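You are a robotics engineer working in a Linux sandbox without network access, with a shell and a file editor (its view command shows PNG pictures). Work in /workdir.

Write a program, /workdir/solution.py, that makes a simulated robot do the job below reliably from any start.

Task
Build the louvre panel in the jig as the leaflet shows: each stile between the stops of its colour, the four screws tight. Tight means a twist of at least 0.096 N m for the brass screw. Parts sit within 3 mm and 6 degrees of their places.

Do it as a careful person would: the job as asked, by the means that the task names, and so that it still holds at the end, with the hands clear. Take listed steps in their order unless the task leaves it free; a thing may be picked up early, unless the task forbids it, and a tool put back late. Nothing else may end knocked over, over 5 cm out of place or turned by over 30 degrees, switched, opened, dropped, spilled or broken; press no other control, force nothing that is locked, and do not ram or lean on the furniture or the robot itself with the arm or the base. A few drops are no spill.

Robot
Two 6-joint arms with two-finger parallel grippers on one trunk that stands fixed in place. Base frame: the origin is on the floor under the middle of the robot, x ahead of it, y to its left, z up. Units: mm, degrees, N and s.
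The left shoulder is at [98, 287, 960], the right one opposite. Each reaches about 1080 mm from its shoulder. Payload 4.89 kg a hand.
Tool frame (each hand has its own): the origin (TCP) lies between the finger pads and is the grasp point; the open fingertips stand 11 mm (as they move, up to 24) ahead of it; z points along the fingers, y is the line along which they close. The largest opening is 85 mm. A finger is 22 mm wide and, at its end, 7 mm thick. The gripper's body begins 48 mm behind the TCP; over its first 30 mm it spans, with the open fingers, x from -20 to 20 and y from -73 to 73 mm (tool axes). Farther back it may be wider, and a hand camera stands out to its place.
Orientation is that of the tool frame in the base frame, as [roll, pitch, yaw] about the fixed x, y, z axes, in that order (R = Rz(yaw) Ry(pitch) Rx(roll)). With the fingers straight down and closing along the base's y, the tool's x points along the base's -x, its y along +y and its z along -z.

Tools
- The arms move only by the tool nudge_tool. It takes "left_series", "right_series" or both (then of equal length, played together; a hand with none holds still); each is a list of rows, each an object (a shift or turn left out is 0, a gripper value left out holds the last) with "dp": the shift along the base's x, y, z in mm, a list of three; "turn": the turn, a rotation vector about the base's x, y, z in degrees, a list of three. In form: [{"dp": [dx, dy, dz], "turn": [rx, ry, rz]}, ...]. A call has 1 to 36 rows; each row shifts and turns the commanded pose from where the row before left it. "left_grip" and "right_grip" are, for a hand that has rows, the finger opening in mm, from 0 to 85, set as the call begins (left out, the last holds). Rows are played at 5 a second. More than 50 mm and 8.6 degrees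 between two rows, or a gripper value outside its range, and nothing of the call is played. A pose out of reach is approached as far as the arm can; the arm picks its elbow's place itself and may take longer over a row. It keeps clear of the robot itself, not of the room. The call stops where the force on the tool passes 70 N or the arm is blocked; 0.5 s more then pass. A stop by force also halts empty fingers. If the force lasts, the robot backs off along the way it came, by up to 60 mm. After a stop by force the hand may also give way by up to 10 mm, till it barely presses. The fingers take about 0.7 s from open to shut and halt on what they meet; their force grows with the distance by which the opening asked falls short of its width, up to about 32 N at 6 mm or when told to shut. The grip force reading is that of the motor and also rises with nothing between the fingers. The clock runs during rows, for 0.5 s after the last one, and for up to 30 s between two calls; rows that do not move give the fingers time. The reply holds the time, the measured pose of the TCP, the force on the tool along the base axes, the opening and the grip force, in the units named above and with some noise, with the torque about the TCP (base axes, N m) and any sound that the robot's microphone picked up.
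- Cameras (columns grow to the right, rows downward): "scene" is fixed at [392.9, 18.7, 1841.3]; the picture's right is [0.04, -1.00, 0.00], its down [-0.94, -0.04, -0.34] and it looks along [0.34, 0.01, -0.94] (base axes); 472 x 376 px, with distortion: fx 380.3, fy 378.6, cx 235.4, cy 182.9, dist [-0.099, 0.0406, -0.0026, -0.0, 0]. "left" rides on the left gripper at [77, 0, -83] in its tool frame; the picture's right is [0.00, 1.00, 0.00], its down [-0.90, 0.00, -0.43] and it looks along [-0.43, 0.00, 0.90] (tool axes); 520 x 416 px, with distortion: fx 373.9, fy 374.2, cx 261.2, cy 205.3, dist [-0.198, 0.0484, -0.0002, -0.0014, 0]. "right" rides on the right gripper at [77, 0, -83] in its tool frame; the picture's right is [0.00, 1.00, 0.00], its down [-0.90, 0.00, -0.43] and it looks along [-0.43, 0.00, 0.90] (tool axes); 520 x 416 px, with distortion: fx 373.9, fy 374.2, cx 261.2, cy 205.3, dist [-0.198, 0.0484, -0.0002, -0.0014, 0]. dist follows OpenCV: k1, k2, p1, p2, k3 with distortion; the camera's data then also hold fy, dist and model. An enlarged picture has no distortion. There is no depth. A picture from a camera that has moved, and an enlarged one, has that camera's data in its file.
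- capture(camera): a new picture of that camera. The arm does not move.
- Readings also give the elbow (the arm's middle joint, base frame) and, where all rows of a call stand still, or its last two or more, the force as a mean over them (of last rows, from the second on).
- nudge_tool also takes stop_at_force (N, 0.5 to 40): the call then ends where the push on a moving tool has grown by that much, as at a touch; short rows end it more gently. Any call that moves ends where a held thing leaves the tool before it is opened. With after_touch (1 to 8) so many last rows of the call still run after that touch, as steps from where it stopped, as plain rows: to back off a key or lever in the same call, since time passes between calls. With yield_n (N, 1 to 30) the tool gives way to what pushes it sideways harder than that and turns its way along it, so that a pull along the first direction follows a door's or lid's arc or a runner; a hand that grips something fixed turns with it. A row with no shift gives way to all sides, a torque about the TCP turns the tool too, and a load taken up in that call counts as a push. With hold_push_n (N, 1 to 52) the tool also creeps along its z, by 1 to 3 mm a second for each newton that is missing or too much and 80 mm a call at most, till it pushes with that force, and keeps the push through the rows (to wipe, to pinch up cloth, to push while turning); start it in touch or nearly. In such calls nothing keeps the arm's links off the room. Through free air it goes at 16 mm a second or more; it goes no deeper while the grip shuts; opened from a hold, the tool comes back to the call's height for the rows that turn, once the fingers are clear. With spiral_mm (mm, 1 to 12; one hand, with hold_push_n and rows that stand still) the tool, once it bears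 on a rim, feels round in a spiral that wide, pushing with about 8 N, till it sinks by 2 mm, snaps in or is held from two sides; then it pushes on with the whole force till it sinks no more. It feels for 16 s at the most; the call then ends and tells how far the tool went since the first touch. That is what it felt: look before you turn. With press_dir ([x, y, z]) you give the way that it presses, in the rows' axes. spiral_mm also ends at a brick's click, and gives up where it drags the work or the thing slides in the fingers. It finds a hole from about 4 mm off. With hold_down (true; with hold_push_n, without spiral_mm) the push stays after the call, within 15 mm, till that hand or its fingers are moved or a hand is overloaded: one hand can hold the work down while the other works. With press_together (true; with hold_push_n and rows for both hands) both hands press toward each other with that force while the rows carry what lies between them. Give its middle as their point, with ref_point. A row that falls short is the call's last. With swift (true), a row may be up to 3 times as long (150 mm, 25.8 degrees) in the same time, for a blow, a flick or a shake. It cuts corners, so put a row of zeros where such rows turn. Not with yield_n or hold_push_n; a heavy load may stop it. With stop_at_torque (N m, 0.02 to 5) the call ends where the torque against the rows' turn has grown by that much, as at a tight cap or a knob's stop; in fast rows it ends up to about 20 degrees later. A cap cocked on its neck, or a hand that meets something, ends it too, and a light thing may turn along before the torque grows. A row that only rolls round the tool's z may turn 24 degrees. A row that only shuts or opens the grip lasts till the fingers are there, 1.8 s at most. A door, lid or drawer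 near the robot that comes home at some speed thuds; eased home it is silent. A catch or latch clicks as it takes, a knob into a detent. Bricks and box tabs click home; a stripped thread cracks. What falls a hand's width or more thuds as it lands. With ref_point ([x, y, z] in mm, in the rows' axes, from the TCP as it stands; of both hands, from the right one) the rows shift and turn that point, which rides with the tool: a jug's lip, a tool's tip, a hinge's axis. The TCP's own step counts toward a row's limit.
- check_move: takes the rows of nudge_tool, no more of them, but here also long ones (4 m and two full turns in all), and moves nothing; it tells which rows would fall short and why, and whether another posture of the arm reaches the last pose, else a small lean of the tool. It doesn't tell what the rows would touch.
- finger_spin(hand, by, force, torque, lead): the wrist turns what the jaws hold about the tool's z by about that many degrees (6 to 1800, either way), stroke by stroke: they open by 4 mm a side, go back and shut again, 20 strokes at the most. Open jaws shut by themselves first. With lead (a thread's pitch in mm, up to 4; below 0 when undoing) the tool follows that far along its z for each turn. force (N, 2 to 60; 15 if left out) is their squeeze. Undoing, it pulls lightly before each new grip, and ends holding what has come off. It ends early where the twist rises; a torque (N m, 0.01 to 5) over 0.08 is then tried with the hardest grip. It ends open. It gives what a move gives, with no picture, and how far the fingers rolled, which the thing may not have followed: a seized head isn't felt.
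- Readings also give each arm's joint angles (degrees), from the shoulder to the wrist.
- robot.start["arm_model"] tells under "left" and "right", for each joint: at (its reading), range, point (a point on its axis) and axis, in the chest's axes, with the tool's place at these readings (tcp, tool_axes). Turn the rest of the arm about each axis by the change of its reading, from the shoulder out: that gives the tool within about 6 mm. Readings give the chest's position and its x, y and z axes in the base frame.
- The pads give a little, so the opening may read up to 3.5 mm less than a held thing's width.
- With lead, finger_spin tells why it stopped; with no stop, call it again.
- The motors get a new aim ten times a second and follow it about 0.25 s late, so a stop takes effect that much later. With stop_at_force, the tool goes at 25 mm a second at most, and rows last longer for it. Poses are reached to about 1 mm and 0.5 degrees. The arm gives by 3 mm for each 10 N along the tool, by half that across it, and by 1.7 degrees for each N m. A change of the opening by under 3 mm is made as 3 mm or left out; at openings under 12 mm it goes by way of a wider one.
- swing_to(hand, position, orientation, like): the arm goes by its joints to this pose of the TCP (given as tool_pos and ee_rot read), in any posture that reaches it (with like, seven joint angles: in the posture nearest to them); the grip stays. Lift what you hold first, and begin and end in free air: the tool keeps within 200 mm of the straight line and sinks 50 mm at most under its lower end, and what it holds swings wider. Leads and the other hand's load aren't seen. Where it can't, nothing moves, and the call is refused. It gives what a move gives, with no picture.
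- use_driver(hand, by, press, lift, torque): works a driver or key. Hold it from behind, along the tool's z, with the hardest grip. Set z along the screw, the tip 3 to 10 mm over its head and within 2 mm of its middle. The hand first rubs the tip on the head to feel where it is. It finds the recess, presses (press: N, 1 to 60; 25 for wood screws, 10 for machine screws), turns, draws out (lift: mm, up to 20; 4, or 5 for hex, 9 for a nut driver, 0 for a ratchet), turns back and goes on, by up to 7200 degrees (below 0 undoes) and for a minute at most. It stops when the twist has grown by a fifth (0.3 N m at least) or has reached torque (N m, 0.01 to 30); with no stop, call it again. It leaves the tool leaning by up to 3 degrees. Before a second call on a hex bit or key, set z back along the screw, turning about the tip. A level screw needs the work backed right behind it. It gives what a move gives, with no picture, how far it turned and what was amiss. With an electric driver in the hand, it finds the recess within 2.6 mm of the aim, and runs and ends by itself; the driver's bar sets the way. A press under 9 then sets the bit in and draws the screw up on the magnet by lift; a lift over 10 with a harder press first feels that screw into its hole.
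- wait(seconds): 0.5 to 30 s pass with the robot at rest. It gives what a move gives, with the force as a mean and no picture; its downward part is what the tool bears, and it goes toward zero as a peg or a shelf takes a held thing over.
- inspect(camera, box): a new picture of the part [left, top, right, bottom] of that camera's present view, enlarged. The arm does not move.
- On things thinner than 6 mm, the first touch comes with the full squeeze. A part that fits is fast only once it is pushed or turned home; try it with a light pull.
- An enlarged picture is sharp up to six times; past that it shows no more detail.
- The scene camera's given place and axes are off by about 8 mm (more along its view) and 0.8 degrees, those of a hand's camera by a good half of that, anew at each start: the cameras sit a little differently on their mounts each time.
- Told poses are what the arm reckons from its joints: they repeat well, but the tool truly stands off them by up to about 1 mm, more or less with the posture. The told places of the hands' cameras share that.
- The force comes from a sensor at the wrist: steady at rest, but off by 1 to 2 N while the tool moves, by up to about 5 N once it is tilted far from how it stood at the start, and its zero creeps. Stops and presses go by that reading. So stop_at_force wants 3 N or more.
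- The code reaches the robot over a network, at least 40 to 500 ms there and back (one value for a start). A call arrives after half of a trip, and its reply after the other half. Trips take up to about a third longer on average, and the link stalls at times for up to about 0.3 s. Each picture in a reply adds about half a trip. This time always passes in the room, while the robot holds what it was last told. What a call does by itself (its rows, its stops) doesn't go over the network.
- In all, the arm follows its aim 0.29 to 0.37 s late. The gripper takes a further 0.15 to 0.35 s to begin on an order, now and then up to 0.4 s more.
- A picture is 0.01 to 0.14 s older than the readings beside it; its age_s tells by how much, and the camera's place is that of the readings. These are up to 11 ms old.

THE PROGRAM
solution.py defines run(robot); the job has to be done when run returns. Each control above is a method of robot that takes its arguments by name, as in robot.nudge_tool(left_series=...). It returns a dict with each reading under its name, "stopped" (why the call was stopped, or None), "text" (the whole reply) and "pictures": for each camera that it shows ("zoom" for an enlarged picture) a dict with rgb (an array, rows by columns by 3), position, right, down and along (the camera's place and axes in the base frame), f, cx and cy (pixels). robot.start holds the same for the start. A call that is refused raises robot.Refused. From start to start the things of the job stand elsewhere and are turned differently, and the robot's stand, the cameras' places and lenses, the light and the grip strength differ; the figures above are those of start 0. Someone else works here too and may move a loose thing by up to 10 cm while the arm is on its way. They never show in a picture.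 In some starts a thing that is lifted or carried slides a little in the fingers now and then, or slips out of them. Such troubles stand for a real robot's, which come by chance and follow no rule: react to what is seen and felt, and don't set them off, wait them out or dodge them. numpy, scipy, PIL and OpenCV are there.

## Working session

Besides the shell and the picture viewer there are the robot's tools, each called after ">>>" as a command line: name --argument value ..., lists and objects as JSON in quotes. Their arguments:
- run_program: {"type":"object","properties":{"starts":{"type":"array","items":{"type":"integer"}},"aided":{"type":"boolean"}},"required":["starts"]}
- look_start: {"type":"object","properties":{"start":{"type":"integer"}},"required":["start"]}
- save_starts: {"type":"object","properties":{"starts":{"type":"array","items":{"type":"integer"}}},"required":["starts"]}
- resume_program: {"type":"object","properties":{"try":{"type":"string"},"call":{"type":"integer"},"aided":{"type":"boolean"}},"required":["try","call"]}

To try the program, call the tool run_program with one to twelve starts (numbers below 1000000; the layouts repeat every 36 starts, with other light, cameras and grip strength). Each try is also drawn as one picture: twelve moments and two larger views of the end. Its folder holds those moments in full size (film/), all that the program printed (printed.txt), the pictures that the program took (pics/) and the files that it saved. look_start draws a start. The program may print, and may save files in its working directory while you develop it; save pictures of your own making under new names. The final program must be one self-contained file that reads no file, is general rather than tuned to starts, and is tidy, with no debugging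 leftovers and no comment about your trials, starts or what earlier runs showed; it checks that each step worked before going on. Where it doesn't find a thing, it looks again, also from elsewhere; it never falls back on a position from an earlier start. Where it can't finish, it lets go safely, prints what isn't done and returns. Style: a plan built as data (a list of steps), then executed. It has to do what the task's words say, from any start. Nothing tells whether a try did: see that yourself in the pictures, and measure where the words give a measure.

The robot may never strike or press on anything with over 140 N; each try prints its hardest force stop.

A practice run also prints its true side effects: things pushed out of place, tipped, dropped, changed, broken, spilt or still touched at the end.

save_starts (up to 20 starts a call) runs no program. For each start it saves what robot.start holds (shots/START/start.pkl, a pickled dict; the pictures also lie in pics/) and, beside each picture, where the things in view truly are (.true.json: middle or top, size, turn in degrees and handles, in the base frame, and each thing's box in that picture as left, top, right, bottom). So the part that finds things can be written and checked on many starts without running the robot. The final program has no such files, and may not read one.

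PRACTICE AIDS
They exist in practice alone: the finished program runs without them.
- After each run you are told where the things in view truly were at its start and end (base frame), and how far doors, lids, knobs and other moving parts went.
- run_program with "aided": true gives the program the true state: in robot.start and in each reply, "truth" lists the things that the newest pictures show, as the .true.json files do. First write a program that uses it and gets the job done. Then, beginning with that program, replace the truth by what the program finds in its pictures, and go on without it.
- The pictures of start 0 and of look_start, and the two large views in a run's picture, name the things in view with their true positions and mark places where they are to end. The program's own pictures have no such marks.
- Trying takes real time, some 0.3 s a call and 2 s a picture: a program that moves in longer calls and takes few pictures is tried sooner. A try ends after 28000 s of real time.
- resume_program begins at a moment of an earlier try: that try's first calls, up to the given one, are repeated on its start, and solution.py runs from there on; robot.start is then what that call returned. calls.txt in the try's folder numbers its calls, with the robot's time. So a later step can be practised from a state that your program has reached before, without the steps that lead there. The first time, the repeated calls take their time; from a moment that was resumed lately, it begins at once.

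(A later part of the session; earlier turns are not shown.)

```bash
cd /workdir && cat src/00_head.py src/10_geometry.py src/20_shapes.py src/30_vision.py
```

```text
"""Builds the louvre panel in its jig: stiles, rails, slats, cover beads, then the four screws."""
import functools
import itertools

import cv2
import numpy as np
from scipy.ndimage import gaussian_filter1d
from scipy.optimize import least_squares
from scipy.spatial.transform import Rotation

BENCH = 740.0  # height of the bench top
PLATE = BENCH + 12  # height of the jig's plate
HOLE_X, HOLE_Y = 70.0, -5.0  # where a stile or a bead has its screw holes


# ---------------------------------------------------------------- geometry
# A pose is a 4 x 4 matrix. Lengths are in mm, angles in degrees.

def shift(x=0.0, y=0.0, z=0.0):
    T = np.eye(4)
    T[:3, 3] = x, y, z
    return T


def turn(x=0.0, y=0.0, z=0.0):
    """The pose that turns by the rotation vector (x, y, z)."""
    T = np.eye(4)
    T[:3, :3] = cv2.Rodrigues(np.radians([x, y, z], dtype=float))[0]
    return T


def nudged(T, d):
    """T, shifted by d[:3] and turned by d[3:] in its own axes."""
    return T @ shift(*d[:3]) @ turn(*d[3:])


def inverse(T):
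    out = np.eye(4)
    out[:3, :3] = T[:3, :3].T
    out[:3, 3] = -T[:3, :3].T @ T[:3, 3]
    return out


def apply(T, points):
    return np.asarray(points, float) @ T[:3, :3].T + T[:3, 3]


def difference(A, B):
    """The shift and the turn, both in the base's axes, that take pose A to pose B."""
    return B[:3, 3] - A[:3, 3], Rotation.from_matrix(B[:3, :3] @ A[:3, :3].T).as_rotvec(degrees=True)


def distance(A, B):
    """How far apart two poses are, as (mm, degrees)."""
    return tuple(np.linalg.norm(part) for part in difference(A, B))


def moved(T, dp=(0, 0, 0), dr=(0, 0, 0)):
    """T, shifted by dp and turned on the spot by dr, in the base's axes."""
    out = turn(*dr) @ T
    out[:3, 3] = T[:3, 3] + dp
    return out


def between(A, B, step, angle):
    """Evenly spaced poses from A (left out) to B."""
    dp, dr = difference(A, B)
    n = int(max(1, np.ceil(np.linalg.norm(dp) / step), np.ceil(np.linalg.norm(dr) / angle)))
    return [moved(A, dp * k / n, dr * k / n) for k in range(1, n + 1)]


def flat(x, y, z, yaw):
    return shift(x, y, z) @ turn(z=yaw)


def yaw_of(T):
    return np.degrees(np.arctan2(T[1, 0], T[0, 0]))


def tilt_of(T):
    return np.degrees(np.arccos(np.clip(T[2, 2], -1, 1)))


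def unit(v):
    return np.asarray(v, float) / np.linalg.norm(v)


FINGERS_DOWN = turn(y=180)


# ---------------------------------------------------------------- shapes
# Each long part has its length along its own x, and its middle at its origin.

class Shape:
    """Edges to look for in pictures, and boxes that hide things and that the arms must miss."""

    def __init__(self, edges, boxes, piece=9.0):
        self.edges = np.array(edges, float).reshape(-1, 2, 3)
        boxes = np.array(boxes, float).reshape(-1, 3, 2)
        self.low, self.high = boxes.min(2), boxes.max(2)
        mids, halves, owners = [], [], []
        for index, (a, b) in enumerate(self.edges):
            length = np.linalg.norm(b - a)
            trim = min(1.5, 0.2 * length) / length
            n = max(1, round(length / piece))
            for k in range(n):
                mids.append(a + (b - a) * (trim + (1 - 2 * trim) * (k + 0.5) / n))
                halves.append((b - a) * (1 - 2 * trim) * 0.5 / n)
                owners.append(index)
        self.mids, self.halves = np.reshape(mids, (-1, 3)), np.reshape(halves, (-1, 3))
        self.owners = np.array(owners, int)

    def skin(self):
        """Points along the boxes' long edges, to stand for the shape while it is carried."""
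        points = []
        for low, high in zip(self.low, self.high):
            counts = np.where(high - low == (high - low).max(), (high - low) // 12 + 2, 2).astype(int)
            points += itertools.product(*map(np.linspace, low, high, counts))
        return np.array(points)


def loop(points):
    return [(points[k - 1], points[k]) for k in range(len(points))]


def rectangle(xs, ys, z):
    return loop([(xs[0], ys[0], z), (xs[1], ys[0], z), (xs[1], ys[1], z), (xs[0], ys[1], z)])


def circle(x, y, z, radius, sides=8):
    angles = (np.arange(sides) + 0.5) * 2 * np.pi / sides
    r = radius * (1 + 0.5 * (np.pi / sides) ** 2 * 0.85)
    return loop([(x + r * np.cos(a), y + r * np.sin(a), z) for a in angles])


def box_edges(xs, ys, zs):
    uprights = [((x, y, zs[0]), (x, y, zs[1])) for x in xs for y in ys]
    return rectangle(xs, ys, zs[0]) + rectangle(xs, ys, zs[1]) + uprights


def around(*sizes):
    return [(-s / 2, s / 2) for s in sizes]


def stile_shape(side):
    """The teeth face +y. The grooves run down toward -x if side is 1, toward +x if it is -1."""
    edges = rectangle((-135, 135), (-15, 15), -18)
    edges += [((-135, -15, 18), (135, -15, 18))]
    for s in (-1, 1):
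        edges += [((135 * s, -15, 18), (135 * s, 15, 18))]
        edges += [((135 * s, y, -18), (135 * s, y, 18)) for y in (-15, 15)]
        edges += rectangle((105 * s, 133 * s), (-14, 3), 18) + circle(HOLE_X * s, HOLE_Y, 18, 2.65)
        edges += [((x * s, 5, 16.7), (x * s, 15, 16.7)) for x in (113.8, 126.2)]
        edges += [((x * s, 15, -14), (x * s, 15, 16.7)) for x in (113.8, 126.2)]
        edges += [((113.8 * s, 5, 18), (126.2 * s, 5, 18))]
    mouths = np.arange(-64, 97, 32.0)
    for x in mouths:
        edges += [(((x - 6.5) * side, 5, 17), ((x - 6.5) * side, 15, 17)),
                  (((x - 6) * side, 5, 18), ((x + 2) * side, 5, 18)),
                  (((x - 7) * side, 15, 17), ((x - 30) * side, 15, -6))]
    for a, b in zip([-112.5, *(mouths + 6)], [*(mouths - 7.5), 112.5]):
        edges += [((a * side, 15, 18), (b * side, 15, 18))]
    return Shape(edges, [around(270, 30, 36)])


def rail_shape():
    body = around(149, 30, 36)
    edges = [((-74.5, y, z), (74.5, y, z)) for y in (-15, 15) for z in (-18, 18)]
    boxes = [body]
    for s in (-1, 1):
        x, end = 74.5 * s, 84.5 * s
        boxes.append([(x, end), (-5.8, 5.8), (-14, 18)])
        edges += [((end, -5.8, z), (end, 5.8, z)) for z in (-14, 18)]
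        for t in (-1, 1):
            edges += [((x, 5.8 * t, 18), (x, 15 * t, 18)), ((x, 5.8 * t, 18), (end, 5.8 * t, 18)),
                      ((x, 15 * t, -18), (x, 15 * t, 18)), ((end, 5.8 * t, -14), (end, 5.8 * t, 18))]
    return Shape(edges, boxes)


def bead_shape():
    body = around(270, 30, 8)
    edges = box_edges(*body)[:8] + circle(-HOLE_X, HOLE_Y, 4, 3) + circle(HOLE_X, HOLE_Y, 4, 3)
    return Shape(edges, [body])


def slat_shape():
    """Standing on edge, with its thickness along y."""
    body = around(169, 7, 38)
    return Shape(box_edges(*body), [body], piece=7.0)


def jig_shape():
    """The origin is the middle of the plate's top; the red stops are on the -x side."""
    plate = [(-124.7, 124.7), (-164.7, 164.7), (-12, 0)]
    edges, boxes = rectangle(plate[0], plate[1], 0), [plate]
    for s, t in itertools.product((-1, 1), repeat=2):
        xs, (inner, bevel, outer) = (78.2 * s, 119 * s), (137 * t, 141 * t, 153 * t)
        edges += [((xs[0], y, z), (xs[1], y, z))
                  for y, z in ((outer, 42), (bevel, 42), (inner, 40.5), (inner, 0), (outer, 0))]
        for x in xs:
            edges += [((x, bevel, 42), (x, outer, 42)), ((x, inner, 0), (x, outer, 0)),
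                      ((x, inner, 0), (x, inner, 40.5)), ((x, outer, 0), (x, outer, 42))]
        block = [(105.8 * s, 118.8 * s), (100.5 * t, 129.6 * t), (0, 41)]
        edges += rectangle(block[0], block[1], 41)
        boxes += [[xs, (inner, outer), (0, 42)], block]
    return Shape(edges, boxes)


def fingertip(gap):
    """How far the fingertips stand ahead of the TCP at this opening."""
    return np.sqrt(57.15 ** 2 - (gap / 2 - 5.5) ** 2) - 32.7


def gripper_shape(gap):
    """The pads' edges and the boxes of fingers and links, in the tool frame."""
    tip, half = fingertip(gap), gap / 2
    edges, boxes = [], []
    for s in (-1, 1):
        inner, outer = half * s, (half + 7.5) * s
        edges += [((11, outer, tip - 34), (11, outer, tip - 14)), ((11, inner, tip - 34), (11, inner, tip - 5)),
                  ((-11, inner, tip - 34), (-11, inner, tip - 5)), ((-7, inner, tip), (7, inner, tip)),
                  ((10, inner, tip - 1), (10, outer, tip - 1))]
        boxes += [[(-11, 11), (inner, outer), (tip - 38, tip)],
                  [(-8, 8), (inner, (half + 15) * s), (tip - 45, tip - 5)],
                  [(-20, 20), ((half + 1) * s, (half + 17) * s), (tip - 70, tip - 36)],
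                  [(-15, 15), (inner, (half + 38) * s), (tip - 70, tip - 38)]]
    return Shape(edges, boxes, piece=6.0)


STILE = {"red": stile_shape(1), "blue": stile_shape(-1)}
RAIL, BEAD, SLAT, JIG = rail_shape(), bead_shape(), slat_shape(), jig_shape()


# ---------------------------------------------------------------- fitting shapes to pictures

def told_pose(picture):
    """The camera's pose as the robot reckons it: x right, y down, z along the view."""
    u, _, v = np.linalg.svd(np.array([picture["right"], picture["down"], picture["along"]], float).T)
    T = shift(*picture["position"])
    T[:3, :3] = u @ v
    return T


class View:
    """One picture, with the camera's pose and the things that are fixed in front of its lens."""

    def __init__(self, picture, mount=np.eye(4), blinds=()):
        self.rgb = np.asarray(picture["rgb"], np.float32)
        self.told = told_pose(picture)
        self.pose = self.told @ mount
        self.blinds = list(blinds)
        self.focal = np.array([picture["f"], picture.get("fy", picture["f"])], float)
        self.centre = np.array([picture["cx"], picture["cy"]], float)
        self.dist = np.array(picture.get("dist", np.zeros(5)), float)
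        self.size = np.array(self.rgb.shape[1::-1])
        self.smooth = cv2.GaussianBlur(self.rgb, (0, 0), 0.7)

    def pixels(self, local):
        """Where points in the camera's frame fall in the picture."""
        depth = np.maximum(local[..., 2], 1.0)
        x, y = local[..., 0] / depth, local[..., 1] / depth
        k1, k2, p1, p2, k3 = self.dist
        r = np.minimum(x * x + y * y, 4.0)
        bent = [x * k + 2 * p1 * x * y + p2 * (r + 2 * x * x), y * k + p1 * (r + 2 * y * y) + 2 * p2 * x * y]
        return np.stack(bent, -1) * self.focal + self.centre

    def project(self, points):
        return self.pixels(apply(inverse(self.pose), points))

    def ray(self, pixel):
        """The direction, in the base frame, in which this pixel looks."""
        guess = (np.asarray(pixel, float) - self.centre) / self.focal
        for _ in range(20):
            guess = guess + (pixel - self.pixels(np.append(guess, 1.0))) / self.focal
        return unit(self.pose[:3, :3] @ np.append(guess, 1.0))

    def inside(self, pixels, margin=2):
        return np.all((pixels >= margin) & (pixels <= self.size - 1 - margin), -1)

    def sample(self, pixels, image=None):
        pixels = np.asarray(pixels, np.float32)
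        image = self.smooth if image is None else image
        return cv2.remap(image, pixels[..., 0], pixels[..., 1], cv2.INTER_LINEAR, borderMode=cv2.BORDER_REPLICATE)

    def hidden(self, points, things, swell):
        """Which points lie behind the boxes of these (shape, pose) pairs, swollen by so many mm."""
        out = np.zeros(len(points), bool)
        for shape, T in things:
            back = inverse(T)
            eye = apply(back, self.pose[:3, 3])
            way = apply(back, points) - eye
            way = np.where(np.abs(way) < 1e-6, 1e-6, way)[:, None]
            a, b = (shape.low - swell - eye) / way, (shape.high + swell - eye) / way
            enter, leave = np.minimum(a, b).max(2), np.maximum(a, b).min(2)
            out |= np.any((enter < leave) & (enter < 1) & (leave > 0), 1)
        return out

    def free(self):
        """An image that is 0 where the fingers and their load cover the picture, else 1."""
        mask = np.ones(self.rgb.shape[:2], np.float32)
        for shape, T in self.blinds:
            for low, high in zip(shape.low - 2, shape.high + 2):
                steps = [np.linspace(a, b, 5) for a, b in zip(low, high)]
                pixels = self.project(apply(T, list(itertools.product(*steps))))
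                cv2.fillConvexPoly(mask, cv2.convexHull(pixels.astype(np.int32)), 0.0)
        return mask

    def sees(self, points, others=()):
        points = np.atleast_2d(points)
        return (self.inside(self.project(points)) & ~self.hidden(points, self.blinds, 1.5)
                & ~self.hidden(points, others, 0.3))


class Trace:
    """The visible edge pieces of a shape in a view, and how the picture changes across each."""
    STEP = 0.5

    def __init__(self, view, shape, T, others, reach):
        self.view = view
        mids = apply(T, shape.mids)
        halves = shape.halves @ T[:3, :3].T
        keep = ~view.hidden(mids, [(shape, T)], -0.15)
        for end in (mids - halves, mids + halves):
            keep &= view.sees(end, others)
        along = view.project(mids + halves) - view.project(mids - halves)
        length = np.linalg.norm(along, axis=1)
        keep &= length > 1.0
        self.points, self.owners = shape.mids[keep], shape.owners[keep]
        self.pixels, along = view.project(mids[keep]), along[keep]
        self.normals = along[:, ::-1] * [-1, 1] / length[keep, None]
        self.worth = np.sqrt(np.minimum(length[keep] / 10, 1.0))
        self.offsets = np.arange(-reach - 3, reach + 3.1, self.STEP)
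        self.change = self.score = np.zeros((0, len(self.offsets)))
        if keep.any():
            self.read_profiles(along)

    def read_profiles(self, along):
        spots = (self.pixels[:, None, None] + along[:, None, None] * np.linspace(-0.45, 0.45, 7)[:, None, None]
                 + self.normals[:, None, None] * self.offsets[:, None])
        colours = self.view.sample(spots.reshape(-1, len(self.offsets), 2))
        colours = colours.reshape(len(self.pixels), 7, -1, 3).mean(1)
        self.change = np.linalg.norm(gaussian_filter1d(colours, 1.0, axis=1, order=1), axis=2) / self.STEP
        floor = 2.0 + 0.02 * colours.mean(2)
        ridge = self.change - gaussian_filter1d(self.change, 5.0, axis=1)
        self.score = np.clip(2.2 * ridge / (self.change + floor), 0, 1)

    def predict(self, T, camera=None):
        """How far, across its edge and in pixels, each piece would lie from where it was traced."""
        local = apply(inverse(self.view.pose if camera is None else camera) @ T, self.points)
        return np.sum((self.view.pixels(local) - self.pixels) * self.normals, 1)

    def match(self, expected, width):
        """The edge nearest to each expected offset: its offset, and how much it counts."""
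        c = self.change
        peaks = np.zeros_like(c)
        peaks[:, 1:-1] = (c[:, 1:-1] >= c[:, :-2]) & (c[:, 1:-1] > c[:, 2:])
        merit = peaks * self.score * np.exp(-0.5 * ((self.offsets - expected[:, None]) / width) ** 2)
        rows, k = np.arange(len(c)), np.clip(merit.argmax(1), 1, c.shape[1] - 2)
        a, b, d = c[rows, k - 1], c[rows, k], c[rows, k + 1]
        fraction = np.clip(0.5 * (a - d) / np.minimum(a - 2 * b + d, -1e-6), -0.5, 0.5)
        strength = np.where(merit[rows, k] > 0.02, np.minimum(self.score[rows, k] / 0.5, 1.0), 0.0)
        return self.offsets[k] + fraction * self.STEP, strength * self.worth


def slopes(predict, size):
    """The Jacobian of predict at zero."""
    base = predict(np.zeros(size))
    return np.stack([(predict(d) - base) / 0.05 for d in np.eye(size) * 0.05], 1)


def best_on_grid(traces, jacobians, slack):
    """The change within the slack that lays most edge pieces on edges. Tries the three loosest ways."""
    spread = np.array([np.percentile(np.abs(column), 90) for column in np.vstack(jacobians).T]) * slack
    ways = np.argsort(-spread)[:3]
    counts = np.clip(np.ceil(spread[ways] / 1.5), 1, 14).astype(int)
    blur = max(0.8, 0.55 * (spread[ways] / counts).max())
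    grid = np.zeros((np.prod(2 * counts + 1), 6), np.float32)
    grid[:, ways] = list(itertools.product(*[np.linspace(-1, 1, 2 * n + 1) for n in counts]))
    total = -0.002 * sum(len(t.points) for t in traces) * np.sum(grid ** 2, 1)
    grid *= slack
    for trace, J in zip(traces, jacobians):
        table = gaussian_filter1d(trace.score, blur / trace.STEP, axis=1) * trace.worth[:, None]
        index = (grid @ J.T.astype(np.float32) - trace.offsets[0]) / trace.STEP + 0.5
        index = np.clip(index, 0, table.shape[1] - 1).astype(np.int32)
        total += table[np.arange(len(table)), index].sum(1)
    return grid[total.argmax()].astype(float)


class Fit:
    """A shape's pose as fitted to views, starting from a guess.

    slack says how far off the guess may be along and about the shape's own axes. support is the share
    of its edges that were found, for the loose direction that has least; spread is the remaining doubt."""

    def __init__(self, shape, guess, views, slack, others=()):
        self.shape, self.pose, self.support = shape, guess, 0.0
        slack = np.maximum(np.asarray(slack, float), 1e-3)
        self.spread = slack
        lever = np.abs(shape.mids).max()
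        play = np.linalg.norm(slack[:3]) + np.radians(slack[3:].max()) * lever
        taken = np.zeros(6)
        for stage, widths in enumerate([(2.5, 2.0, 1.5), (1.5, 1.2, 1.0), (1.0, 1.0)]):
            traces = []
            for view in views:
                scale = view.focal[0] / np.linalg.norm(self.pose[:3, 3] - view.pose[:3, 3])
                reach = np.ceil(np.clip(play * scale, 4, 60)) if stage == 0 else 4
                traces.append(Trace(view, shape, self.pose, others, reach))
            traces = [t for t in traces if len(t.points)]
            if sum(len(t.points) for t in traces) < 6:
                return
            jacobians = [slopes(lambda d, t=t: t.predict(nudged(self.pose, d)), 6) for t in traces]
            J = np.vstack(jacobians)
            d = best_on_grid(traces, jacobians, slack) if stage == 0 else np.zeros(6)
            for width in widths:
                matches = [t.match(j @ d, width) for t, j in zip(traces, jacobians)]
                found, strength = (np.concatenate(part) for part in zip(*matches))
                for _ in range(3):
                    weights = strength / (1 + ((found - J @ d) / (0.6 * width)) ** 2) ** 2
                    normal = J.T @ (J * weights[:, None]) + np.diag(slack ** -2)
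                    d = np.linalg.solve(normal, J.T @ (weights * found) - taken / slack ** 2)
            self.pose, taken = nudged(self.pose, d), taken + d
        worth = np.concatenate([t.worth for t in traces])
        hits = strength * (np.abs(found - J @ d) < 1.2)
        telling = J ** 2 * slack ** 2
        loose = worth @ telling > 4.0
        self.share = hits.sum() / worth.sum()
        self.support = min([self.share, *((hits @ telling)[loose] / (worth @ telling)[loose])])
        self.spread = np.sqrt(np.diag(np.linalg.inv(normal)))
```

```bash
cd /workdir && cat src/35_finding.py src/40_arms.py src/45_hand.py dev.py
```

```text
# ---------------------------------------------------------------- finding things by colour

def ramp(value, low, high):
    return np.clip((value - low) / (high - low), 0, 1)


def hues(rgb):
    """How much each pixel looks like each of the colours that matter here, from 0 to 1."""
    r, g, b = (rgb[..., k] + 8.0 for k in range(3))
    warm, cool = np.log(r / g), np.log(b / g)
    lit = ramp(np.maximum(np.maximum(r, g), b), 45, 75)
    red = ramp(warm + cool, 0.15, 0.4) * ramp(warm, 0.2, 0.35) * lit
    return {"red": red,
            "blue": ramp(cool, 0.2, 0.4) * ramp(warm, 0.1, 0.0) * lit,
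            "brown": ramp(warm, 0.17, 0.3) * (1 - red),
            "pale": ramp(warm, -0.08, 0.02) * ramp(warm, 0.36, 0.26) * ramp(cool, -0.12, -0.22) * lit,
            "yellow": ramp(cool, -0.8, -1.1) * ramp(warm, 0.55, 0.4) * lit,
            "green": ramp(warm, -0.04, -0.14),
            "white": ramp(np.abs(warm), 0.18, 0.1) * ramp(np.abs(cool), 0.22, 0.14) * ramp(g, 130, 180)}


class Plan:
    """Views redrawn from straight above, true to scale for whatever lies at height z."""

    def __init__(self, views, z, centre, half, cell=2.0):
        self.z, self.cell, self.centre = z, cell, np.array(centre[:2], float)
        xs, ys = (c + np.arange(-(h // cell), h // cell + 1) * cell for c, h in zip(centre, half))
        self.points = np.stack(np.broadcast_arrays(xs[None, :], ys[:, None], z), -1)
        self.layers = []
        for view in views:
            pixels = view.project(self.points)
            seen = view.inside(pixels) & (view.sample(pixels, view.free()) > 0.9)
            self.layers.append((view.sample(pixels), seen))
        self.seen = sum(seen.astype(np.float32) for _, seen in self.layers)
        maps = [(hues(rgb), seen) for rgb, seen in self.layers]
        self.hue = {name: (sum(m[name] * seen for m, seen in maps) / np.maximum(self.seen, 1)).astype(np.float32)
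                    for name in maps[0][0]}

    def scan(self, pattern, yaws, count, apart=20.0):
        """The best poses for a pattern of (hue, weight, [(xs, ys), ...]) patches, as (score, pose) pairs."""
        rows, cols = self.seen.shape
        size = int(np.hypot(rows, cols)) | 1
        seen = np.minimum(self.seen, 1)
        signed = {name: (2 * self.hue[name] - 1) * seen for name, _, _ in pattern}
        pad = int(max(np.abs(patches).max() for _, _, patches in pattern) / self.cell) + 2
        size += 2 * pad
        total = sum(abs(weight) for _, weight, _ in pattern)
        peaks = []
        for yaw in yaws:
            R = turn(z=yaw)[:2, :2]
            warp = np.c_[R, (np.array([cols, rows]) - 1) / 2 - R @ np.full(2, (size - 1) / 2)]
            sums = {name: cv2.integral(cv2.warpAffine(image, warp, (size, size), flags=cv2.WARP_INVERSE_MAP + 1),
                                       sdepth=cv2.CV_32F) for name, image in signed.items()}
            score = np.zeros((size - 2 * pad,) * 2, np.float32)
            for name, weight, patches in pattern:
                bounds = np.floor(np.sort(patches) / self.cell + 0.999).astype(int) + pad
                area = np.prod(bounds[..., 1] - bounds[..., 0], 1).sum()
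                for xs, ys in bounds:
                    for (x, y), sign in zip(itertools.product(xs, ys), (1, -1, -1, 1)):
                        score += sums[name][y:y + len(score), x:x + len(score)] * (sign * weight / area / total)
            for _ in range(count):
                _, best, _, spot = cv2.minMaxLoc(score)
                xy = self.centre + R @ (np.array(spot) + pad - (size - 1) / 2) * self.cell
                peaks.append((best, xy, yaw))
                cv2.circle(score, spot, int(apart / self.cell), -1.0, -1)
        found = []
        for best, xy, yaw in sorted(peaks, key=lambda peak: -peak[0]):
            if len(found) < count and all(np.linalg.norm(xy - T[:2, 3]) > apart for _, T in found):
                found.append((best, flat(*xy, self.z, yaw)))
        return found


def both_ends(xs, ys):
    return [(xs, ys), ((-xs[0], -xs[1]), ys)]


def both_sides(xs, ys):
    return [(xs, ys), (xs, (-ys[0], -ys[1]))]


JIG_PATTERN = [("red", 1, both_sides((-119, -79), (137, 153))), ("blue", 1, both_sides((79, 119), (137, 153))),
               ("red", -0.4, both_sides((-75, -60), (137, 153))), ("blue", -0.4, both_sides((123, 138), (137, 153)))]


# ---------------------------------------------------------------- reach and clearance

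SIDE = {"left": 1, "right": -1}
UPPER_ARM, FOREARM, SIDESTEP, WRIST, HAND = 425.0, 392.0, 134.1, 100.0, 242.1
JOINT_LOW = np.array([-160, -85, 9, -60, 25, -168])  # the joints' ranges, less a margin
JOINT_HIGH = np.array([160, 105, 150, 200, 155, 168])


def shoulder(side):
    return np.array([60.0, 420.0 * SIDE[side], 960.0])


def joints_for(side, poses):
    """The six joint angles for each tool pose, with the elbow up. Out of reach, the elbow is at zero."""
    m, poses = SIDE[side], np.reshape(poses, (-1, 4, 4))
    z = poses[:, :3, 2]
    wrist = poses[:, :3, 3] - HAND * z - shoulder(side)
    radius = np.maximum(np.hypot(wrist[:, 0], wrist[:, 1]), SIDESTEP)
    heading = np.arctan2(wrist[:, 1], wrist[:, 0]) + m * np.arcsin(SIDESTEP / radius)
    out, across = arm_plane(heading)
    axis = np.cross(z, across)
    axis /= np.maximum(np.linalg.norm(axis, axis=1, keepdims=True), 1e-9)
    ahead, up = np.sum((wrist - WRIST * axis) * out, 1), (wrist - WRIST * axis)[:, 2]
    elbow = np.arccos(np.clip((ahead ** 2 + up ** 2 - UPPER_ARM ** 2 - FOREARM ** 2) / (2 * UPPER_ARM * FOREARM), -1, 1))
    lift = np.arctan2(ahead, up) - np.arctan2(FOREARM * np.sin(elbow), UPPER_ARM + FOREARM * np.cos(elbow))
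    dip = np.arctan2(-axis[:, 2], np.sum(axis * out, 1))
    swing = np.pi / 2 + m * np.arcsin(np.clip(np.sum(z * across, 1), -1, 1))
    roll = -m * np.arctan2(np.sum(poses[:, :3, 1] * axis, 1), -np.sum(poses[:, :3, 0] * axis, 1))
    return np.degrees(np.stack([-m * heading, lift, elbow, lift + elbow - dip, swing, roll], 1))


def arm_plane(heading):
    c, s = np.cos(heading), np.sin(heading)
    return np.stack([c, s, 0 * c], 1), np.stack([-s, c, 0 * c], 1)


def arm_at(side, joints):
    """For each set of joint angles, the tool's pose and the middles of balls that cover the arm."""
    m, up = SIDE[side], np.array([0.0, 0.0, 1.0])
    q = np.radians(np.reshape(joints, (-1, 6))).T[:, :, None]
    out, across = arm_plane(-m * q[0, :, 0])
    bend, dip = q[1] + q[2], q[1] + q[2] - q[3]
    elbow = shoulder(side) + UPPER_ARM * (np.sin(q[1]) * out + np.cos(q[1]) * up) - m * 7 * across
    knuckle = elbow + FOREARM * (np.sin(bend) * out + np.cos(bend) * up)
    axis = np.cos(dip) * out - np.sin(dip) * up
    corner = knuckle - m * (SIDESTEP - 7) * across
    wrist = corner + WRIST * axis
    z = np.sin(q[4]) * np.cross(across, axis) - m * np.cos(q[4]) * across
    x = -np.cos(q[5]) * axis - m * np.sin(q[5]) * np.cross(axis, z)
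    poses = np.tile(np.eye(4), (len(z), 1, 1))
    poses[:, :3] = np.stack([x, np.cross(z, x), z, wrist + HAND * z], 2)
    links = [(elbow, knuckle, 11), (knuckle + m * 16 * across, corner, 5), (corner - 20 * axis, wrist, 4)]
    return poses, np.stack([a + (b - a) * k for a, b, n in links for k in np.linspace(0, 1, n)], 1)


ARM_RADII = np.r_[np.linspace(62, 50, 11), np.full(9, 50.0)]


def hand_balls(gap):
    """Balls (x, y, z, radius) that cover the hand at this opening, in the tool frame."""
    tip, half = fingertip(gap), gap / 2
    balls = [(0, 0, z, 44) for z in range(-135, -271, -27)]
    balls += [(28 * np.cos(a), 28 * np.sin(a), -108, 15) for a in np.arange(8) * np.pi / 4]
    balls += [(-45, 0, -95, 19), (-45, 0, -114, 19), (83, 0, -101, 27), (55, 0, -120, 14)]
    for s in (-1, 1):
        balls += [(x, s * (half + 3.75), tip - 3.75 - 7 * k, 3.75) for x in (-7.25, 0, 7.25) for k in range(5)]
        balls += [(x, s * (half + y), tip - back, 4) for x in (-3, 3) for y, back in ((6, 14), (9, 22), (10, 30))]
        balls += [(x, s * (half + 9), tip - 45, 9) for x in (-11, 0, 11)]
        knee, hip = np.array([half + 27, tip - 50]), np.array([53 + 0.14 * gap, -62 - 0.3 * gap])
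        balls += [(x, s * y, z, 11) for x in (-5, 5) for y, z in np.linspace(knee, hip, 4)]
        balls += [(0, s * 14, -68, 21), (0, s * 30, -80, 21)]
    return np.array(balls, float)


def gaps_to(points, radii, things):
    """For each row of balls, the least gap to the boxes of these (shape, pose) pairs."""
    least = np.full(len(points), 99.0)
    low, high = points.min(1) - radii.max(), points.max(1) + radii.max()
    for shape, T in things:
        corners = apply(T, list(itertools.product(*zip(shape.low.min(0), shape.high.max(0)))))
        rows = np.all((low < corners.max(0) + 40) & (high > corners.min(0) - 40), 1)
        if rows.any():
            local = apply(inverse(T), points[rows]).astype(np.float32)
            for a, b in zip(shape.low, shape.high):
                beyond = np.abs(local - ((a + b) / 2).astype(np.float32)) - ((b - a) / 2).astype(np.float32)
                gap = np.linalg.norm(np.maximum(beyond, 0), axis=2) + np.minimum(beyond.max(2), 0) - radii
                least[rows] = np.minimum(least[rows], gap.min(1))
    return least


# ---------------------------------------------------------------- a hand and its camera

class Trouble(Exception):
    """Something did not go as planned; the step looks again and tries anew."""


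LENS = shift(76.9, 0, -82.1) @ turn(y=-25.48) @ turn(z=90)  # the camera in the tool frame, as built


class Hand:
    def __init__(self, robot, side, world):
        self.robot, self.side, self.world = robot, side, world
        self.other = None
        self.mount = np.eye(4)  # how far the camera is off its told place
        self.load = None  # (shape, pose in the tool frame) of what the hand holds
        self.random = np.random.default_rng(0)
        self.read(robot.start)
        self.aim = self.pose  # the commanded pose

    def read(self, reply):
        self.pose = shift(*reply[f"{self.side}_tool_pos"])
        self.pose[:3, :3] = Rotation.from_euler("xyz", reply[f"{self.side}_ee_rot"], degrees=True).as_matrix()
        self.gap = float(reply[f"{self.side}_finger_gap"])
        self.force = np.array(reply.get(f"{self.side}_mean force", reply[f"{self.side}_ft_force"]), float)
        self.torque = np.array(reply[f"{self.side}_torque"], float)
        self.reply = reply

    # ---- moving

    def play(self, poses, grip=None, **options):
        """Runs through these poses, one a row. Tells whether a force stopped it."""
        for first in range(0, len(poses), 36):
            rows = []
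            for T in poses[first:first + 36]:
                dp, dr = difference(self.aim, T)
                rows.append({"dp": dp.tolist(), "turn": dr.tolist()})
                self.aim = T
            if grip is not None:
                options[f"{self.side}_grip"] = float(grip)
            self.read(self.robot.nudge_tool(**{f"{self.side}_series": rows}, **options))
            if self.reply["stopped"] or "hold_push_n" in options or "yield_n" in options:
                self.aim = self.pose
            if self.reply["stopped"]:
                return True
        return False

    def line(self, goal, step=30.0, **options):
        return self.play(between(self.aim, goal, step, 6.0), **options)

    def feel(self, goal, force, step=4.0, **options):
        """Goes slowly toward the goal. Tells whether it met something."""
        return self.line(goal, step, stop_at_force=force, **options)

    def rest(self, seconds=0.5):
        self.read(self.robot.wait(seconds=seconds))

    def grip(self, opening):
        self.play([self.aim] * 3, opening)

    def settle(self, goal, near=0.35, straight=0.15):
        """Brings the measured pose to the goal, making up for the play in the joints."""
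        for _ in range(4):
            dp, dr = difference(self.pose, goal)
            if np.linalg.norm(dp) < near and np.linalg.norm(dr) < straight:
                break
            if self.line(moved(self.aim, 0.8 * dp, 0.8 * dr)):
                raise Trouble(f"the {self.side} hand met something")

    # ---- planning

    def balls(self, joints, gap, load):
        poses, arm = arm_at(self.side, joints)
        hand = hand_balls(gap)
        if load is not None:
            hand = np.vstack([hand, np.c_[apply(load[1], load[0].skin), np.zeros(len(load[0].skin))]])
        points = np.einsum("nij,mj->nmi", poses[:, :3, :3], hand[:, :3]) + poses[:, None, :3, 3]
        return (points, hand[:, 3]), (arm, ARM_RADII)

    def room_at(self, joints, gap=None, load=None, skip=()):
        """The least gap to anything at each set of joint angles; far below zero if out of reach."""
        room = np.full(len(joints), -99.0)
        rows = np.all((joints > JOINT_LOW) & (joints < JOINT_HIGH), 1)
        if not rows.any():
            return room
        things = self.world.things(skip)
        groups = self.balls(joints[rows], self.gap if gap is None else gap, load)
        room[rows] = np.min([gaps_to(points, radii, things) for points, radii in groups], 0)
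        if "other hand" not in skip:
            theirs = self.other.balls(joints_for(self.other.side, self.other.pose), self.other.gap, None)
            for (points, radii), (spots, sizes) in itertools.product(groups, theirs):
                big, large = radii > 10, sizes > 10
                apart = np.linalg.norm(points[:, big, None] - spots[:, None, large], axis=3)
                room[rows] = np.minimum(room[rows], (apart - radii[big, None] - sizes[large]).min((1, 2)) - 5)
        return room

    def room(self, poses, gap=None, load=None, skip=()):
        return self.room_at(joints_for(self.side, poses), gap, load, skip)

    def route(self, goal, gap):
        """Joint angles along a free way to the goal, over one or two waypoints if need be."""
        start, end = joints_for(self.side, [self.aim, goal])
        start, gap = np.clip(start, JOINT_LOW + 0.1, JOINT_HIGH - 0.1), max(gap, self.gap)
        ends = self.room_at(np.array([start, end]), gap, self.load)

        def leg(a, b):
            way = np.linspace(a, b, int(np.abs((b - a) * [1, 1, 1, 0.5, 0.5, 0.3]).max()) + 2)
            need = np.full(len(way), 14.0)
            for spot, room in zip((start, end), ends):
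                need = np.minimum(need, room - 1 + 1.5 * np.abs(way - spot).max(1))
            return way if np.all(self.room_at(way, gap, self.load) >= need) else None

        way = leg(start, end)
        if way is not None:
            return way
        ahead, behind = [], []
        for attempt in range(250):
            wild = min(1.0, attempt / 60)
            share = self.random.choice([0.0, 0.5, 1.0, self.random.random()])
            base = arm_at(self.side, start + share * (end - start))[0][0]
            lift = [-self.random.uniform(0, 30 + 220 * wild), self.random.normal(0, 90 * wild),
                    self.random.uniform(20, 70 + 130 * wild)]
            via = joints_for(self.side, moved(base, lift, self.random.normal(0, 12 * wild, 3)))[0]
            if self.room_at(via[None], gap, self.load)[0] < 16:
                continue
            first, last = leg(start, via), leg(via, end)
            if first is not None and last is not None:
                return np.vstack([first, last])
            pairs = [(first, b) for b in behind[-4:] if first is not None]
            pairs += [(a, last) for a in ahead[-4:] if last is not None]
            for a, b in pairs:
                middle = leg(a[-1], b[0])
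                if middle is not None:
                    return np.vstack([a, middle, b])
            ahead += [first] if first is not None else []
            behind += [last] if last is not None else []
        raise Trouble(f"no free way for the {self.side} hand")

    def travel(self, goal, grip=None):
        """Goes to the goal by a free way, easing in and out."""
        joints = self.route(goal, self.gap if grip is None else grip)
        poses = arm_at(self.side, joints)[0]
        step, angle = (32.0, 6.0) if self.load else (42.0, 7.5)
        moves = np.array([distance(a, b) for a, b in zip(poses, poses[1:])]) / [step, angle]
        run = np.r_[0, np.cumsum(moves.max(1) + 1e-6)]
        speeds = np.r_[0.35, 0.7, np.ones(max(0, int(np.ceil(run[-1] - 2.1)))), 0.7, 0.35]
        marks = np.cumsum(speeds) * run[-1] / speeds.sum()
        rows = arm_at(self.side, np.stack([np.interp(marks, run, q) for q in joints.T], 1))[0]
        rows = between(self.aim, rows[0], 45, 8) + list(rows[1:-1]) + [goal]
        if self.play(rows, grip) or distance(self.pose, goal)[0] > 5:
            raise Trouble(f"the {self.side} hand was held up on its way")

    # ---- looking

    def view(self, picture):
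        tool = told_pose(picture) @ inverse(LENS)
        blinds = [(gripper_shape(self.gap), tool)]
        view = View(picture, self.mount, blinds)
        view.tool = tool
        return view

    def look(self):
        return self.view(self.robot.capture(camera=self.side)["pictures"][self.side])

    def zoom(self, view, point, times):
        """An enlarged picture round a point, from where this view was taken."""
        half = view.size / 2 / times
        middle = np.clip(view.project(point), half, view.size - half)
        box = [int(v) for v in (*(middle - half), *(middle + half))]
        return self.view(self.robot.inspect(camera=self.side, box=box)["pictures"]["zoom"])

    def lookouts(self, target, far, yaw=0.0, tilt=20.0, turns=(0,)):
        """Free tool poses that put the target in the picture's clear part, those nearest the wish first."""
        options = []
        for dy, dt, scale in itertools.product(turns, (0, 8, 16, 26, 36), (1.0, 0.85, 1.2)):
            camera = turn(z=yaw + dy) @ turn(y=25.48 - tilt - dt) @ FINGERS_DOWN @ LENS
            camera[:3, 3] = target - camera[:3, :3] @ unit([0, -0.08, 1]) * far * scale
            options.append((abs(dy) / 3 + dt + 60 * abs(scale - 1), camera @ inverse(LENS)))
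        poses = np.array([T for _, T in sorted(options, key=lambda option: option[0])])
        return poses[self.room(poses, 85.0, self.load) > 14]

    def look_at(self, target, far, yaw=0.0, tilt=20.0, turns=(0, -20, 20, -40, 40)):
        poses = self.lookouts(np.asarray(target, float), far, yaw, tilt, turns)
        if not len(poses):
            raise Trouble(f"the {self.side} hand finds no place to look from")
        self.travel(poses[0], None if self.load else 85.0)
        return self.look()


class World:
    """Where the things are, as far as is known."""

    def __init__(self):
        self.shapes, self.poses = {}, {}
        self.put("bench", Shape([], [[(560, 1500), (-900, 900), (BENCH - 50, BENCH)]]), np.eye(4))

    def put(self, name, shape, T):
        self.shapes[name], self.poses[name] = shape, T

    def drop(self, name):
        self.poses.pop(name, None)

    def things(self, skip=()):
        return [(self.shapes[name], T) for name, T in self.poses.items() if name not in skip]
import glob,pickle,os,sys,time,json
for f in sorted(glob.glob('/workdir/src/[0-4]*.py')): exec(compile(open(f).read(),f,'exec'))
from PIL import Image
np.set_printoptions(precision=2,suppress=True,linewidth=200)
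def draw(view,things,scale=1,gamma=1,others=(),im=None):
    if im is None:
        im=cv2.resize((255*(view.rgb/255)**gamma).astype(np.uint8),None,fx=scale,fy=scale,interpolation=cv2.INTER_CUBIC)
    for shape,T in things:
        m=apply(T,shape.mids);h=shape.halves@T[:3,:3].T
        if not len(m): continue
        k=view.sees(m,[o for o in others if o[1] is not T])&~view.hidden(m,[(shape,T)],-.15)
        for a,b in zip(view.project((m-.5*h)[k]),view.project((m+.5*h)[k])):
            cv2.line(im,tuple(np.round(((a+.5)*scale-.5)*16).astype(int)),tuple(np.round(((b+.5)*scale-.5)*16).astype(int)),(0,255,255),1,cv2.LINE_AA,4)
    return im
def save(ims,cols,name='/workdir/pics/s.png',scale=1):
    h=max(i.shape[0] for i in ims);w=max(i.shape[1] for i in ims)
    W=np.zeros(((len(ims)+cols-1)//cols*h,cols*w,3),np.uint8)
    for k,i in enumerate(ims):
        if i.ndim==2: i=np.dstack([i]*3)
        W[k//cols*h:k//cols*h+i.shape[0],k%cols*w:k%cols*w+i.shape[1]]=np.clip(i,0,255)
    if scale!=1: W=cv2.resize(W,None,fx=scale,fy=scale,interpolation=cv2.INTER_AREA)
    Image.fromarray(W).save(name)
def label(im,t):
    im=np.ascontiguousarray(np.clip(im,0,255).astype(np.uint8))
    cv2.putText(im,str(t),(4,16),0,.5,(0,0,0),3);cv2.putText(im,str(t),(4,16),0,.5,(255,255,0),1);return im
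def edge_offsets(shape,pairs,width=2.5):
    "pairs: (view,T,others). per-edge offset perpendicular to the edge, in the shape's frame"
    A={};
    for v,T,o in pairs:
        t=Trace(v,shape,T,o,6)
        if not len(t.points): continue
        J=slopes(lambda d:t.predict(T@shift(*d)),3);f,w=t.match(np.zeros(len(J)),width)
        for e,j,a,b in zip(t.owners,J,f,w): A.setdefault(e,[]).append((*j,a,b))
    out={}
    for e,r in sorted(A.items()):
        r=np.array(r);J=r[:,:3];d=np.zeros(3)
        for c in(4,2,1,1):
            w=r[:,4]/(1+((r[:,3]-J@d)/c)**2)
            N=J.T@(J*w[:,None])+np.eye(3)*2;d=np.linalg.solve(N,J.T@(w*r[:,3]))
        out[e]=(d,len(r),w.mean())
    return out
def param_fit(build,p0,T0,stations,others=(),iters=4,free=(1,1,1,.01,.01,1),cam=(.5,.5,.5,.08,.08,.08),width=3):
    "stations: list of lists of views sharing one camera pose"
    names=list(p0);p=np.array([p0[k] for k in names],float);n=len(p);T=T0.copy();ns=len(stations)
    dc=np.zeros((ns,6));base=[[v.pose.copy() for v in st] for st in stations]
    for it in range(iters):
        S=build(**dict(zip(names,p)));E=S.edges
        dE=[(build(**dict(zip(names,p+d*.05))).edges-E)/.05 for d in np.eye(n)]
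        rows=[];F=[];W=[]
        for k,st in enumerate(stations):
            for v,b in zip(st,base[k]):
                v.pose=nudged(b,dc[k]);t=Trace(v,S,T,others,8)
                if not len(t.points): continue
                a,bb=E[t.owners,0],E[t.owners,1];fr=(np.sum((t.points-a)*(bb-a),1)/np.sum((bb-a)**2,1))[:,None]
                Jo=slopes(lambda d:t.predict(nudged(T,d)),6);Jc=slopes(lambda d:t.predict(T,nudged(v.pose,d)),6)
                J=np.zeros((len(Jo),n+6+6*ns));J[:,n:n+6]=Jo;J[:,n+6+6*k:n+12+6*k]=Jc
                for i,e in enumerate(dE): J[:,i]=np.sum(Jo[:,:3]*(e[t.owners,0]*(1-fr)+e[t.owners,1]*fr),1)
                f,w=t.match(np.zeros(len(J)),width if it<2 else 1.5);rows.append(J);F.append(f);W.append(w)
        J=np.vstack(rows);F=np.concatenate(F);W=np.concatenate(W);sig=np.r_[np.full(n,2.),free,np.tile(cam,ns)];d=np.zeros(len(sig));cur=np.r_[np.zeros(n+6),dc.ravel()]
        for c in(3,2,1,1):
            w=W/(1+((F-J@d)/c)**2);N=J.T@(J*w[:,None])+np.diag(sig**-2);d=np.linalg.solve(N,J.T@(w*F)-cur/sig**2)
        p+=d[:n];T=nudged(T,d[n:n+6]);dc+=d[n+6:].reshape(ns,6)
    sd=np.sqrt(np.diag(np.linalg.inv(N)))
    print(' '.join('%s=%.2f(%.2f)'%x for x in zip(names,p,sd)),'| pose',T[:3,3],round(yaw_of(T),2),'res',np.median(abs(F-J@d)).round(2))
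    return dict(zip(names,p)),T
```

View /workdir/start0/pics/000_scene.png

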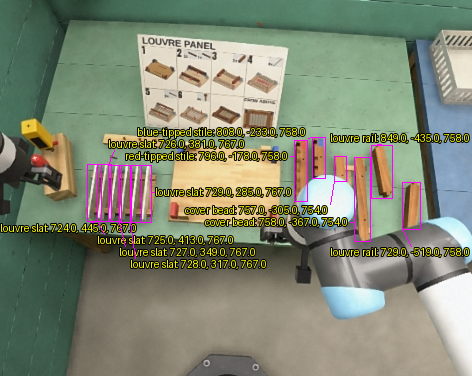

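```bash
cd /workdir && ls pics runs/*/ shots/0 shots/0/pics && cat shots/0/pics/000_scene.true.json | head -c 3500; cat m1.py m2.py t1.py
```

```text
pics:
s.png
sheet0.png
sheet1.png
sheet2.png

runs/003_start1/:
pics

runs/004_start0/:
calls.txt
film
film.png
pics
printed.txt
solution.py

runs/005_start0/:
calls.txt
film
film.png
pics
printed.txt
solution.py

runs/006_start0/:
cal.pkl
calls.txt
film
film.png
pics
printed.txt
solution.py

runs/007_start0/:
cal.pkl
calls.txt
film
film.png
pics
printed.txt
solution.py

runs/008_start1/:
calls.txt
film
film.png
pics
printed.txt
solution.py

shots/0:
pics
start.pkl

shots/0/pics:
000_left.json
000_left.png
000_left.true.json
000_right.json
000_right.png
000_right.true.json
000_scene.json
000_scene.png
000_scene.true.json
{"time_s": 0.0, "things": [{"name": "red-tipped stile", "centre": [796.0, -178.0, 758.0], "size": [270.0, 30.0, 36.0], "yaw": -1.0, "tilt": 0, "foot_top_z": [740.0, 776.0], "box": [294, 140, 307, 201]}, {"name": "louvre rail", "centre": [849.0, -435.0, 758.0], "size": [30.0, 169.0, 36.0], "yaw": -84.0, "tilt": 0, "foot_top_z": [740.0, 776.0], "box": [371, 145, 392, 198]}, {"name": "cover bead", "centre": [757.0, -305.0, 754.0], "size": [270.0, 30.0, 8.0], "yaw": 0.0, "tilt": 0, "foot_top_z": [750.0, 758.0], "box": [334, 156, 346, 181]}, {"name": "blue-tipped stile", "centre": [808.0, -233.0, 758.0], "size": [270.0, 30.0, 36.0], "yaw": -180.0, "tilt": 0, "foot_top_z": [740.0, 776.0], "box": [312, 137, 325, 178]}, {"name": "louvre rail", "centre": [729.0, -519.0, 758.0], "size": [30.0, 169.0, 36.0], "yaw": 80.0, "tilt": 0, "foot_top_z": [740.0, 776.0], "box": [402, 182, 420, 229]}, {"name": "cover bead", "centre": [758.0, -367.0, 754.0], "size": [270.0, 30.0, 8.0], "yaw": 0.0, "tilt": 0, "foot_top_z": [750.0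, 758.0], "box": [354, 157, 370, 241]}, {"name": "louvre slat", "centre": [724.0, 445.0, 767.0], "size": [38.0, 169.0, 7.0], "yaw": -90.0, "tilt": 90, "foot_top_z": [748.0, 786.0], "box": [87, 164, 101, 221]}, {"name": "louvre slat", "centre": [725.0, 413.0, 767.0], "size": [38.0, 169.0, 7.0], "yaw": -90.0, "tilt": 90, "foot_top_z": [748.0, 786.0], "box": [97, 164, 111, 221]}, {"name": "louvre slat", "centre": [726.0, 381.0, 767.0], "size": [38.0, 169.0, 7.0], "yaw": -90.0, "tilt": 90, "foot_top_z": [748.0, 786.0], "box": [108, 165, 121, 221]}, {"name": "louvre slat", "centre": [727.0, 349.0, 767.0], "size": [38.0, 169.0, 7.0], "yaw": -90.0, "tilt": 90, "foot_top_z": [748.0, 786.0], "box": [119, 165, 131, 222]}, {"name": "louvre slat", "centre": [728.0, 317.0, 767.0], "size": [38.0, 169.0, 7.0], "yaw": -90.0, "tilt": 90, "foot_top_z": [748.0, 786.0], "box": [130, 165, 141, 222]}, {"name": "louvre slat", "centre": [729.0, 285.0, 767.0], "size": [38.0, 169.0, 7.0], "yaw": -90.0, "tilt": 90, "foot_top_z": [748.0, 786.0], "box": [141, 165, 151, 222]}, {"name": "brass screw", "centre": [849.0, 411.0, 743.0], "size": [9.0, 9.0, 24.0], "yaw": -167.0, "tilt": 83, "foot_top_z": [736.0, 750.0]}, {"name": "brass screw", "centre": [909.0, 381.0, 756.0], "size": [9.0, 9.0, 24.0], "yaw": -91.0, "tilt": 0, "foot_top_z": [744.0, 768.0]}, {"name": "brass screw", "centre": [908.0, 331.0, 756.0], "size": [9.0, 9.0, 24.0], "yaw": -91.0, "tilt": 0, "foot_top_z": [744.0, 768.0]}, {"name": "brass screw", "centre": [907.0, 281.0, 756.0], "size": [9.0, 9.0, 24.0], "yaw": -91.0, "tilt": 0, "foot_top_z": [744.0, 768.0]}]}exec(open('/workdir/dev.py').read())
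D=pickle.load(open('runs/006_start0/cal.pkl','rb'));m,H=pickle.load(open('m0.pkl','rb'))
mount=nudged(np.eye(4),m)
NOM=shift(76.9,0,-82.1)@turn(y=-25.48)@turn(z=90)
V=[View(pc,mount,[(gripper_shape(85.2),told_pose(pc)@inverse(NOM))]) for s,l,pc in D]
things={'jig':(JIG,flat(778,52,752,0)),'red':(STILE['red'],flat(796,-178,758,-1)),'blue':(STILE['blue'],flat(808,-233,758,0)),'r1':(RAIL,flat(849,-435,758,6)),'r2':(RAIL,flat(729,-519,758,-10)),'b1':(BEAD,flat(757,-305,754,0)),'b2':(BEAD,flat(758,-367,754,0))}
full=[v for v in V if v.dist.any()]
for n,(s,T) in things.items():
    t=time.time();o=[x for k,x in things.items() if k!=n]
    f=Fit(s,T,full,(5,5,1,.2,.2,3),o);things[n]=(s,f.pose);print(n,f.pose[:3,3],round(yaw_of(f.pose),2),round(f.share,2),round(f.support,2),f.spread,round(time.time()-t,2))
pickle.dump({k:v[1] for k,v in things.items()},open('th0.pkl','wb'))
save([draw(V[i],things.values(),1,.8,things.values()) for i in(0,6,23,39,2,21)],3)
exec(open('/workdir/m1.py').read().split('full=')[0])
P=pickle.load(open('th0.pkl','rb'));things={k:(v[0],P[k]) for k,v in things.items()}
st=[]
for v in V:
    if v.dist.any(): st.append([])
    st[-1].append(v)
def jig(px,py,x0,x1,y0,y1,yc,h,hc,wx0,wx1,wy0,wy1,wh,r0,r1,ry,rh):
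    plate = [(-px, px), (-py, py), (-12, 0)]
    edges, boxes = rectangle(plate[0], plate[1], 0), [plate]
    for s in (-1, 1):
        edges+=rectangle((r0*s,r1*s),(-ry,ry),rh)
        for t in (-1, 1):
            xs = (x0 * s, x1 * s)
            boxes.append([xs, (y0 * t, y1 * t), (0, h)])
            edges += [((xs[0], y * t, z), (xs[1], y * t, z)) for y, z in ((y1, h), (yc, h), (y0, hc), (y0, 0), (y1, 0))]
            for x in xs:
                edges += [((x, yc * t, h), (x, y1 * t, h)), ((x, y0 * t, 0), (x, y1 * t, 0)),((x, y0 * t, 0), (x, y0 * t, hc)), ((x, y1 * t, 0), (x, y1 * t, h))]
            block = [(wx0 * s, wx1 * s), (wy0 * t, wy1 * t), (0, wh)]
            boxes.append(block)
            edges += box_edges(*block)
    return Shape(edges, boxes)
p,T=param_fit(jig,dict(px=126,py=165,x0=79,x1=119,y0=136,y1=151,yc=139,h=44,hc=41,wx0=105.7,wx1=118.7,wy0=99,wy1=129,wh=44,r0=66.5,r1=74.6,ry=50,rh=2),P['jig'],st,[x for k,x in things.items() if k!='jig'],iters=6,free=(1,1,.01,.01,.01,1))
S=jig(**p)
ims=[draw(V[i],[(S,T)],1,.8) for i in(2,8,11)]
def rail(a,b,w,t,zb,zt):
    edges = [((-a, y, z), (a, y, z)) for y in (-w, w) for z in (-18, 18)]
    boxes = [around(2*a,2*w,36)]
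    for s in (-1, 1):
        x, end = a * s, b * s
        boxes.append([(x, end), (-t, t), (zb, zt)])
        edges += [((end, -t, z), (end, t, z)) for z in (zb, zt)]
        for u in (-1, 1):
            edges += [((x, t * u, 18), (x, w * u, 18)), ((x, t * u, zt), (end, t * u, zt)),((x, w * u, -18), (x, w * u, 18)), ((end, t * u, zb), (end, t * u, zt))]
    return Shape(edges, boxes,piece=5)
for r in('r1','r2'):
    T0=P[r].copy();T0[2,3]=758
    p,T=param_fit(rail,dict(a=74.5,b=84.5,w=15,t=5.5,zb=-14,zt=18),T0,st[-3:],free=(1,1,.01,.01,.01,1))
    if r=='r1': ims+=[draw(V[i],[(rail(**p),T)],1,.8) for i in(36,41)]
save(ims,3)
def run(robot):
    R=Arm(robot,'right')
    p=R.p.copy();M=R.R.copy()
    rng=np.random.default_rng(0)
    def show(tag,r):
        q=np.array(r['right_tool_pos']);N=Rot.from_euler('xyz',r['right_ee_rot'],degrees=True).as_matrix()
        print(tag,(q-p).round(1),Rot.from_matrix(N@M.T).as_rotvec(degrees=True).round(2),r['right_ft_force'],r['clock'])
    for k,(d,t,n) in enumerate([([30,0,-30],[0,0,8],5),([0,20,0],[0,0,-8],5),([.3,0,0],[0,0,0],1),([.3,0,0],[0,0,0],1),([0,.3,0],[0,0,0],1),([0,-.3,0],[0,0,0],1),([1,0,0],[0,0,0],1),([-1,0,0],[0,0,0],1),([0,0,-2],[0,0,0],1),([0,0,0],[0,0,.3],1),([0,0,0],[0,0,-.3],1),([-20,-20,0],[0,0,0],3),([20,20,0],[0,0,0],3),([0,0,-10],[0,0,0],3)]):
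        r=robot.nudge_tool(right_series=[{'dp':d,'turn':t}]*n)
        p=p+np.array(d)*n;M=Rot.from_rotvec(np.array(t)*n,degrees=True).as_matrix()@M
        show((d,t),r);r=robot.wait(seconds=.5);show('   w',r)
        if k in(0,1,11,13):
            c=R.cap();pc=c['pictures']['right'];N=Rot.from_euler('xyz',r['right_ee_rot'],degrees=True).as_matrix()
            print('   cam',(N.T@(pc['position']-r['right_tool_pos'])).round(2),list(c.keys()))
            r=robot.wait(seconds=2);show('   w2',r)
    print(' '*3000)
```

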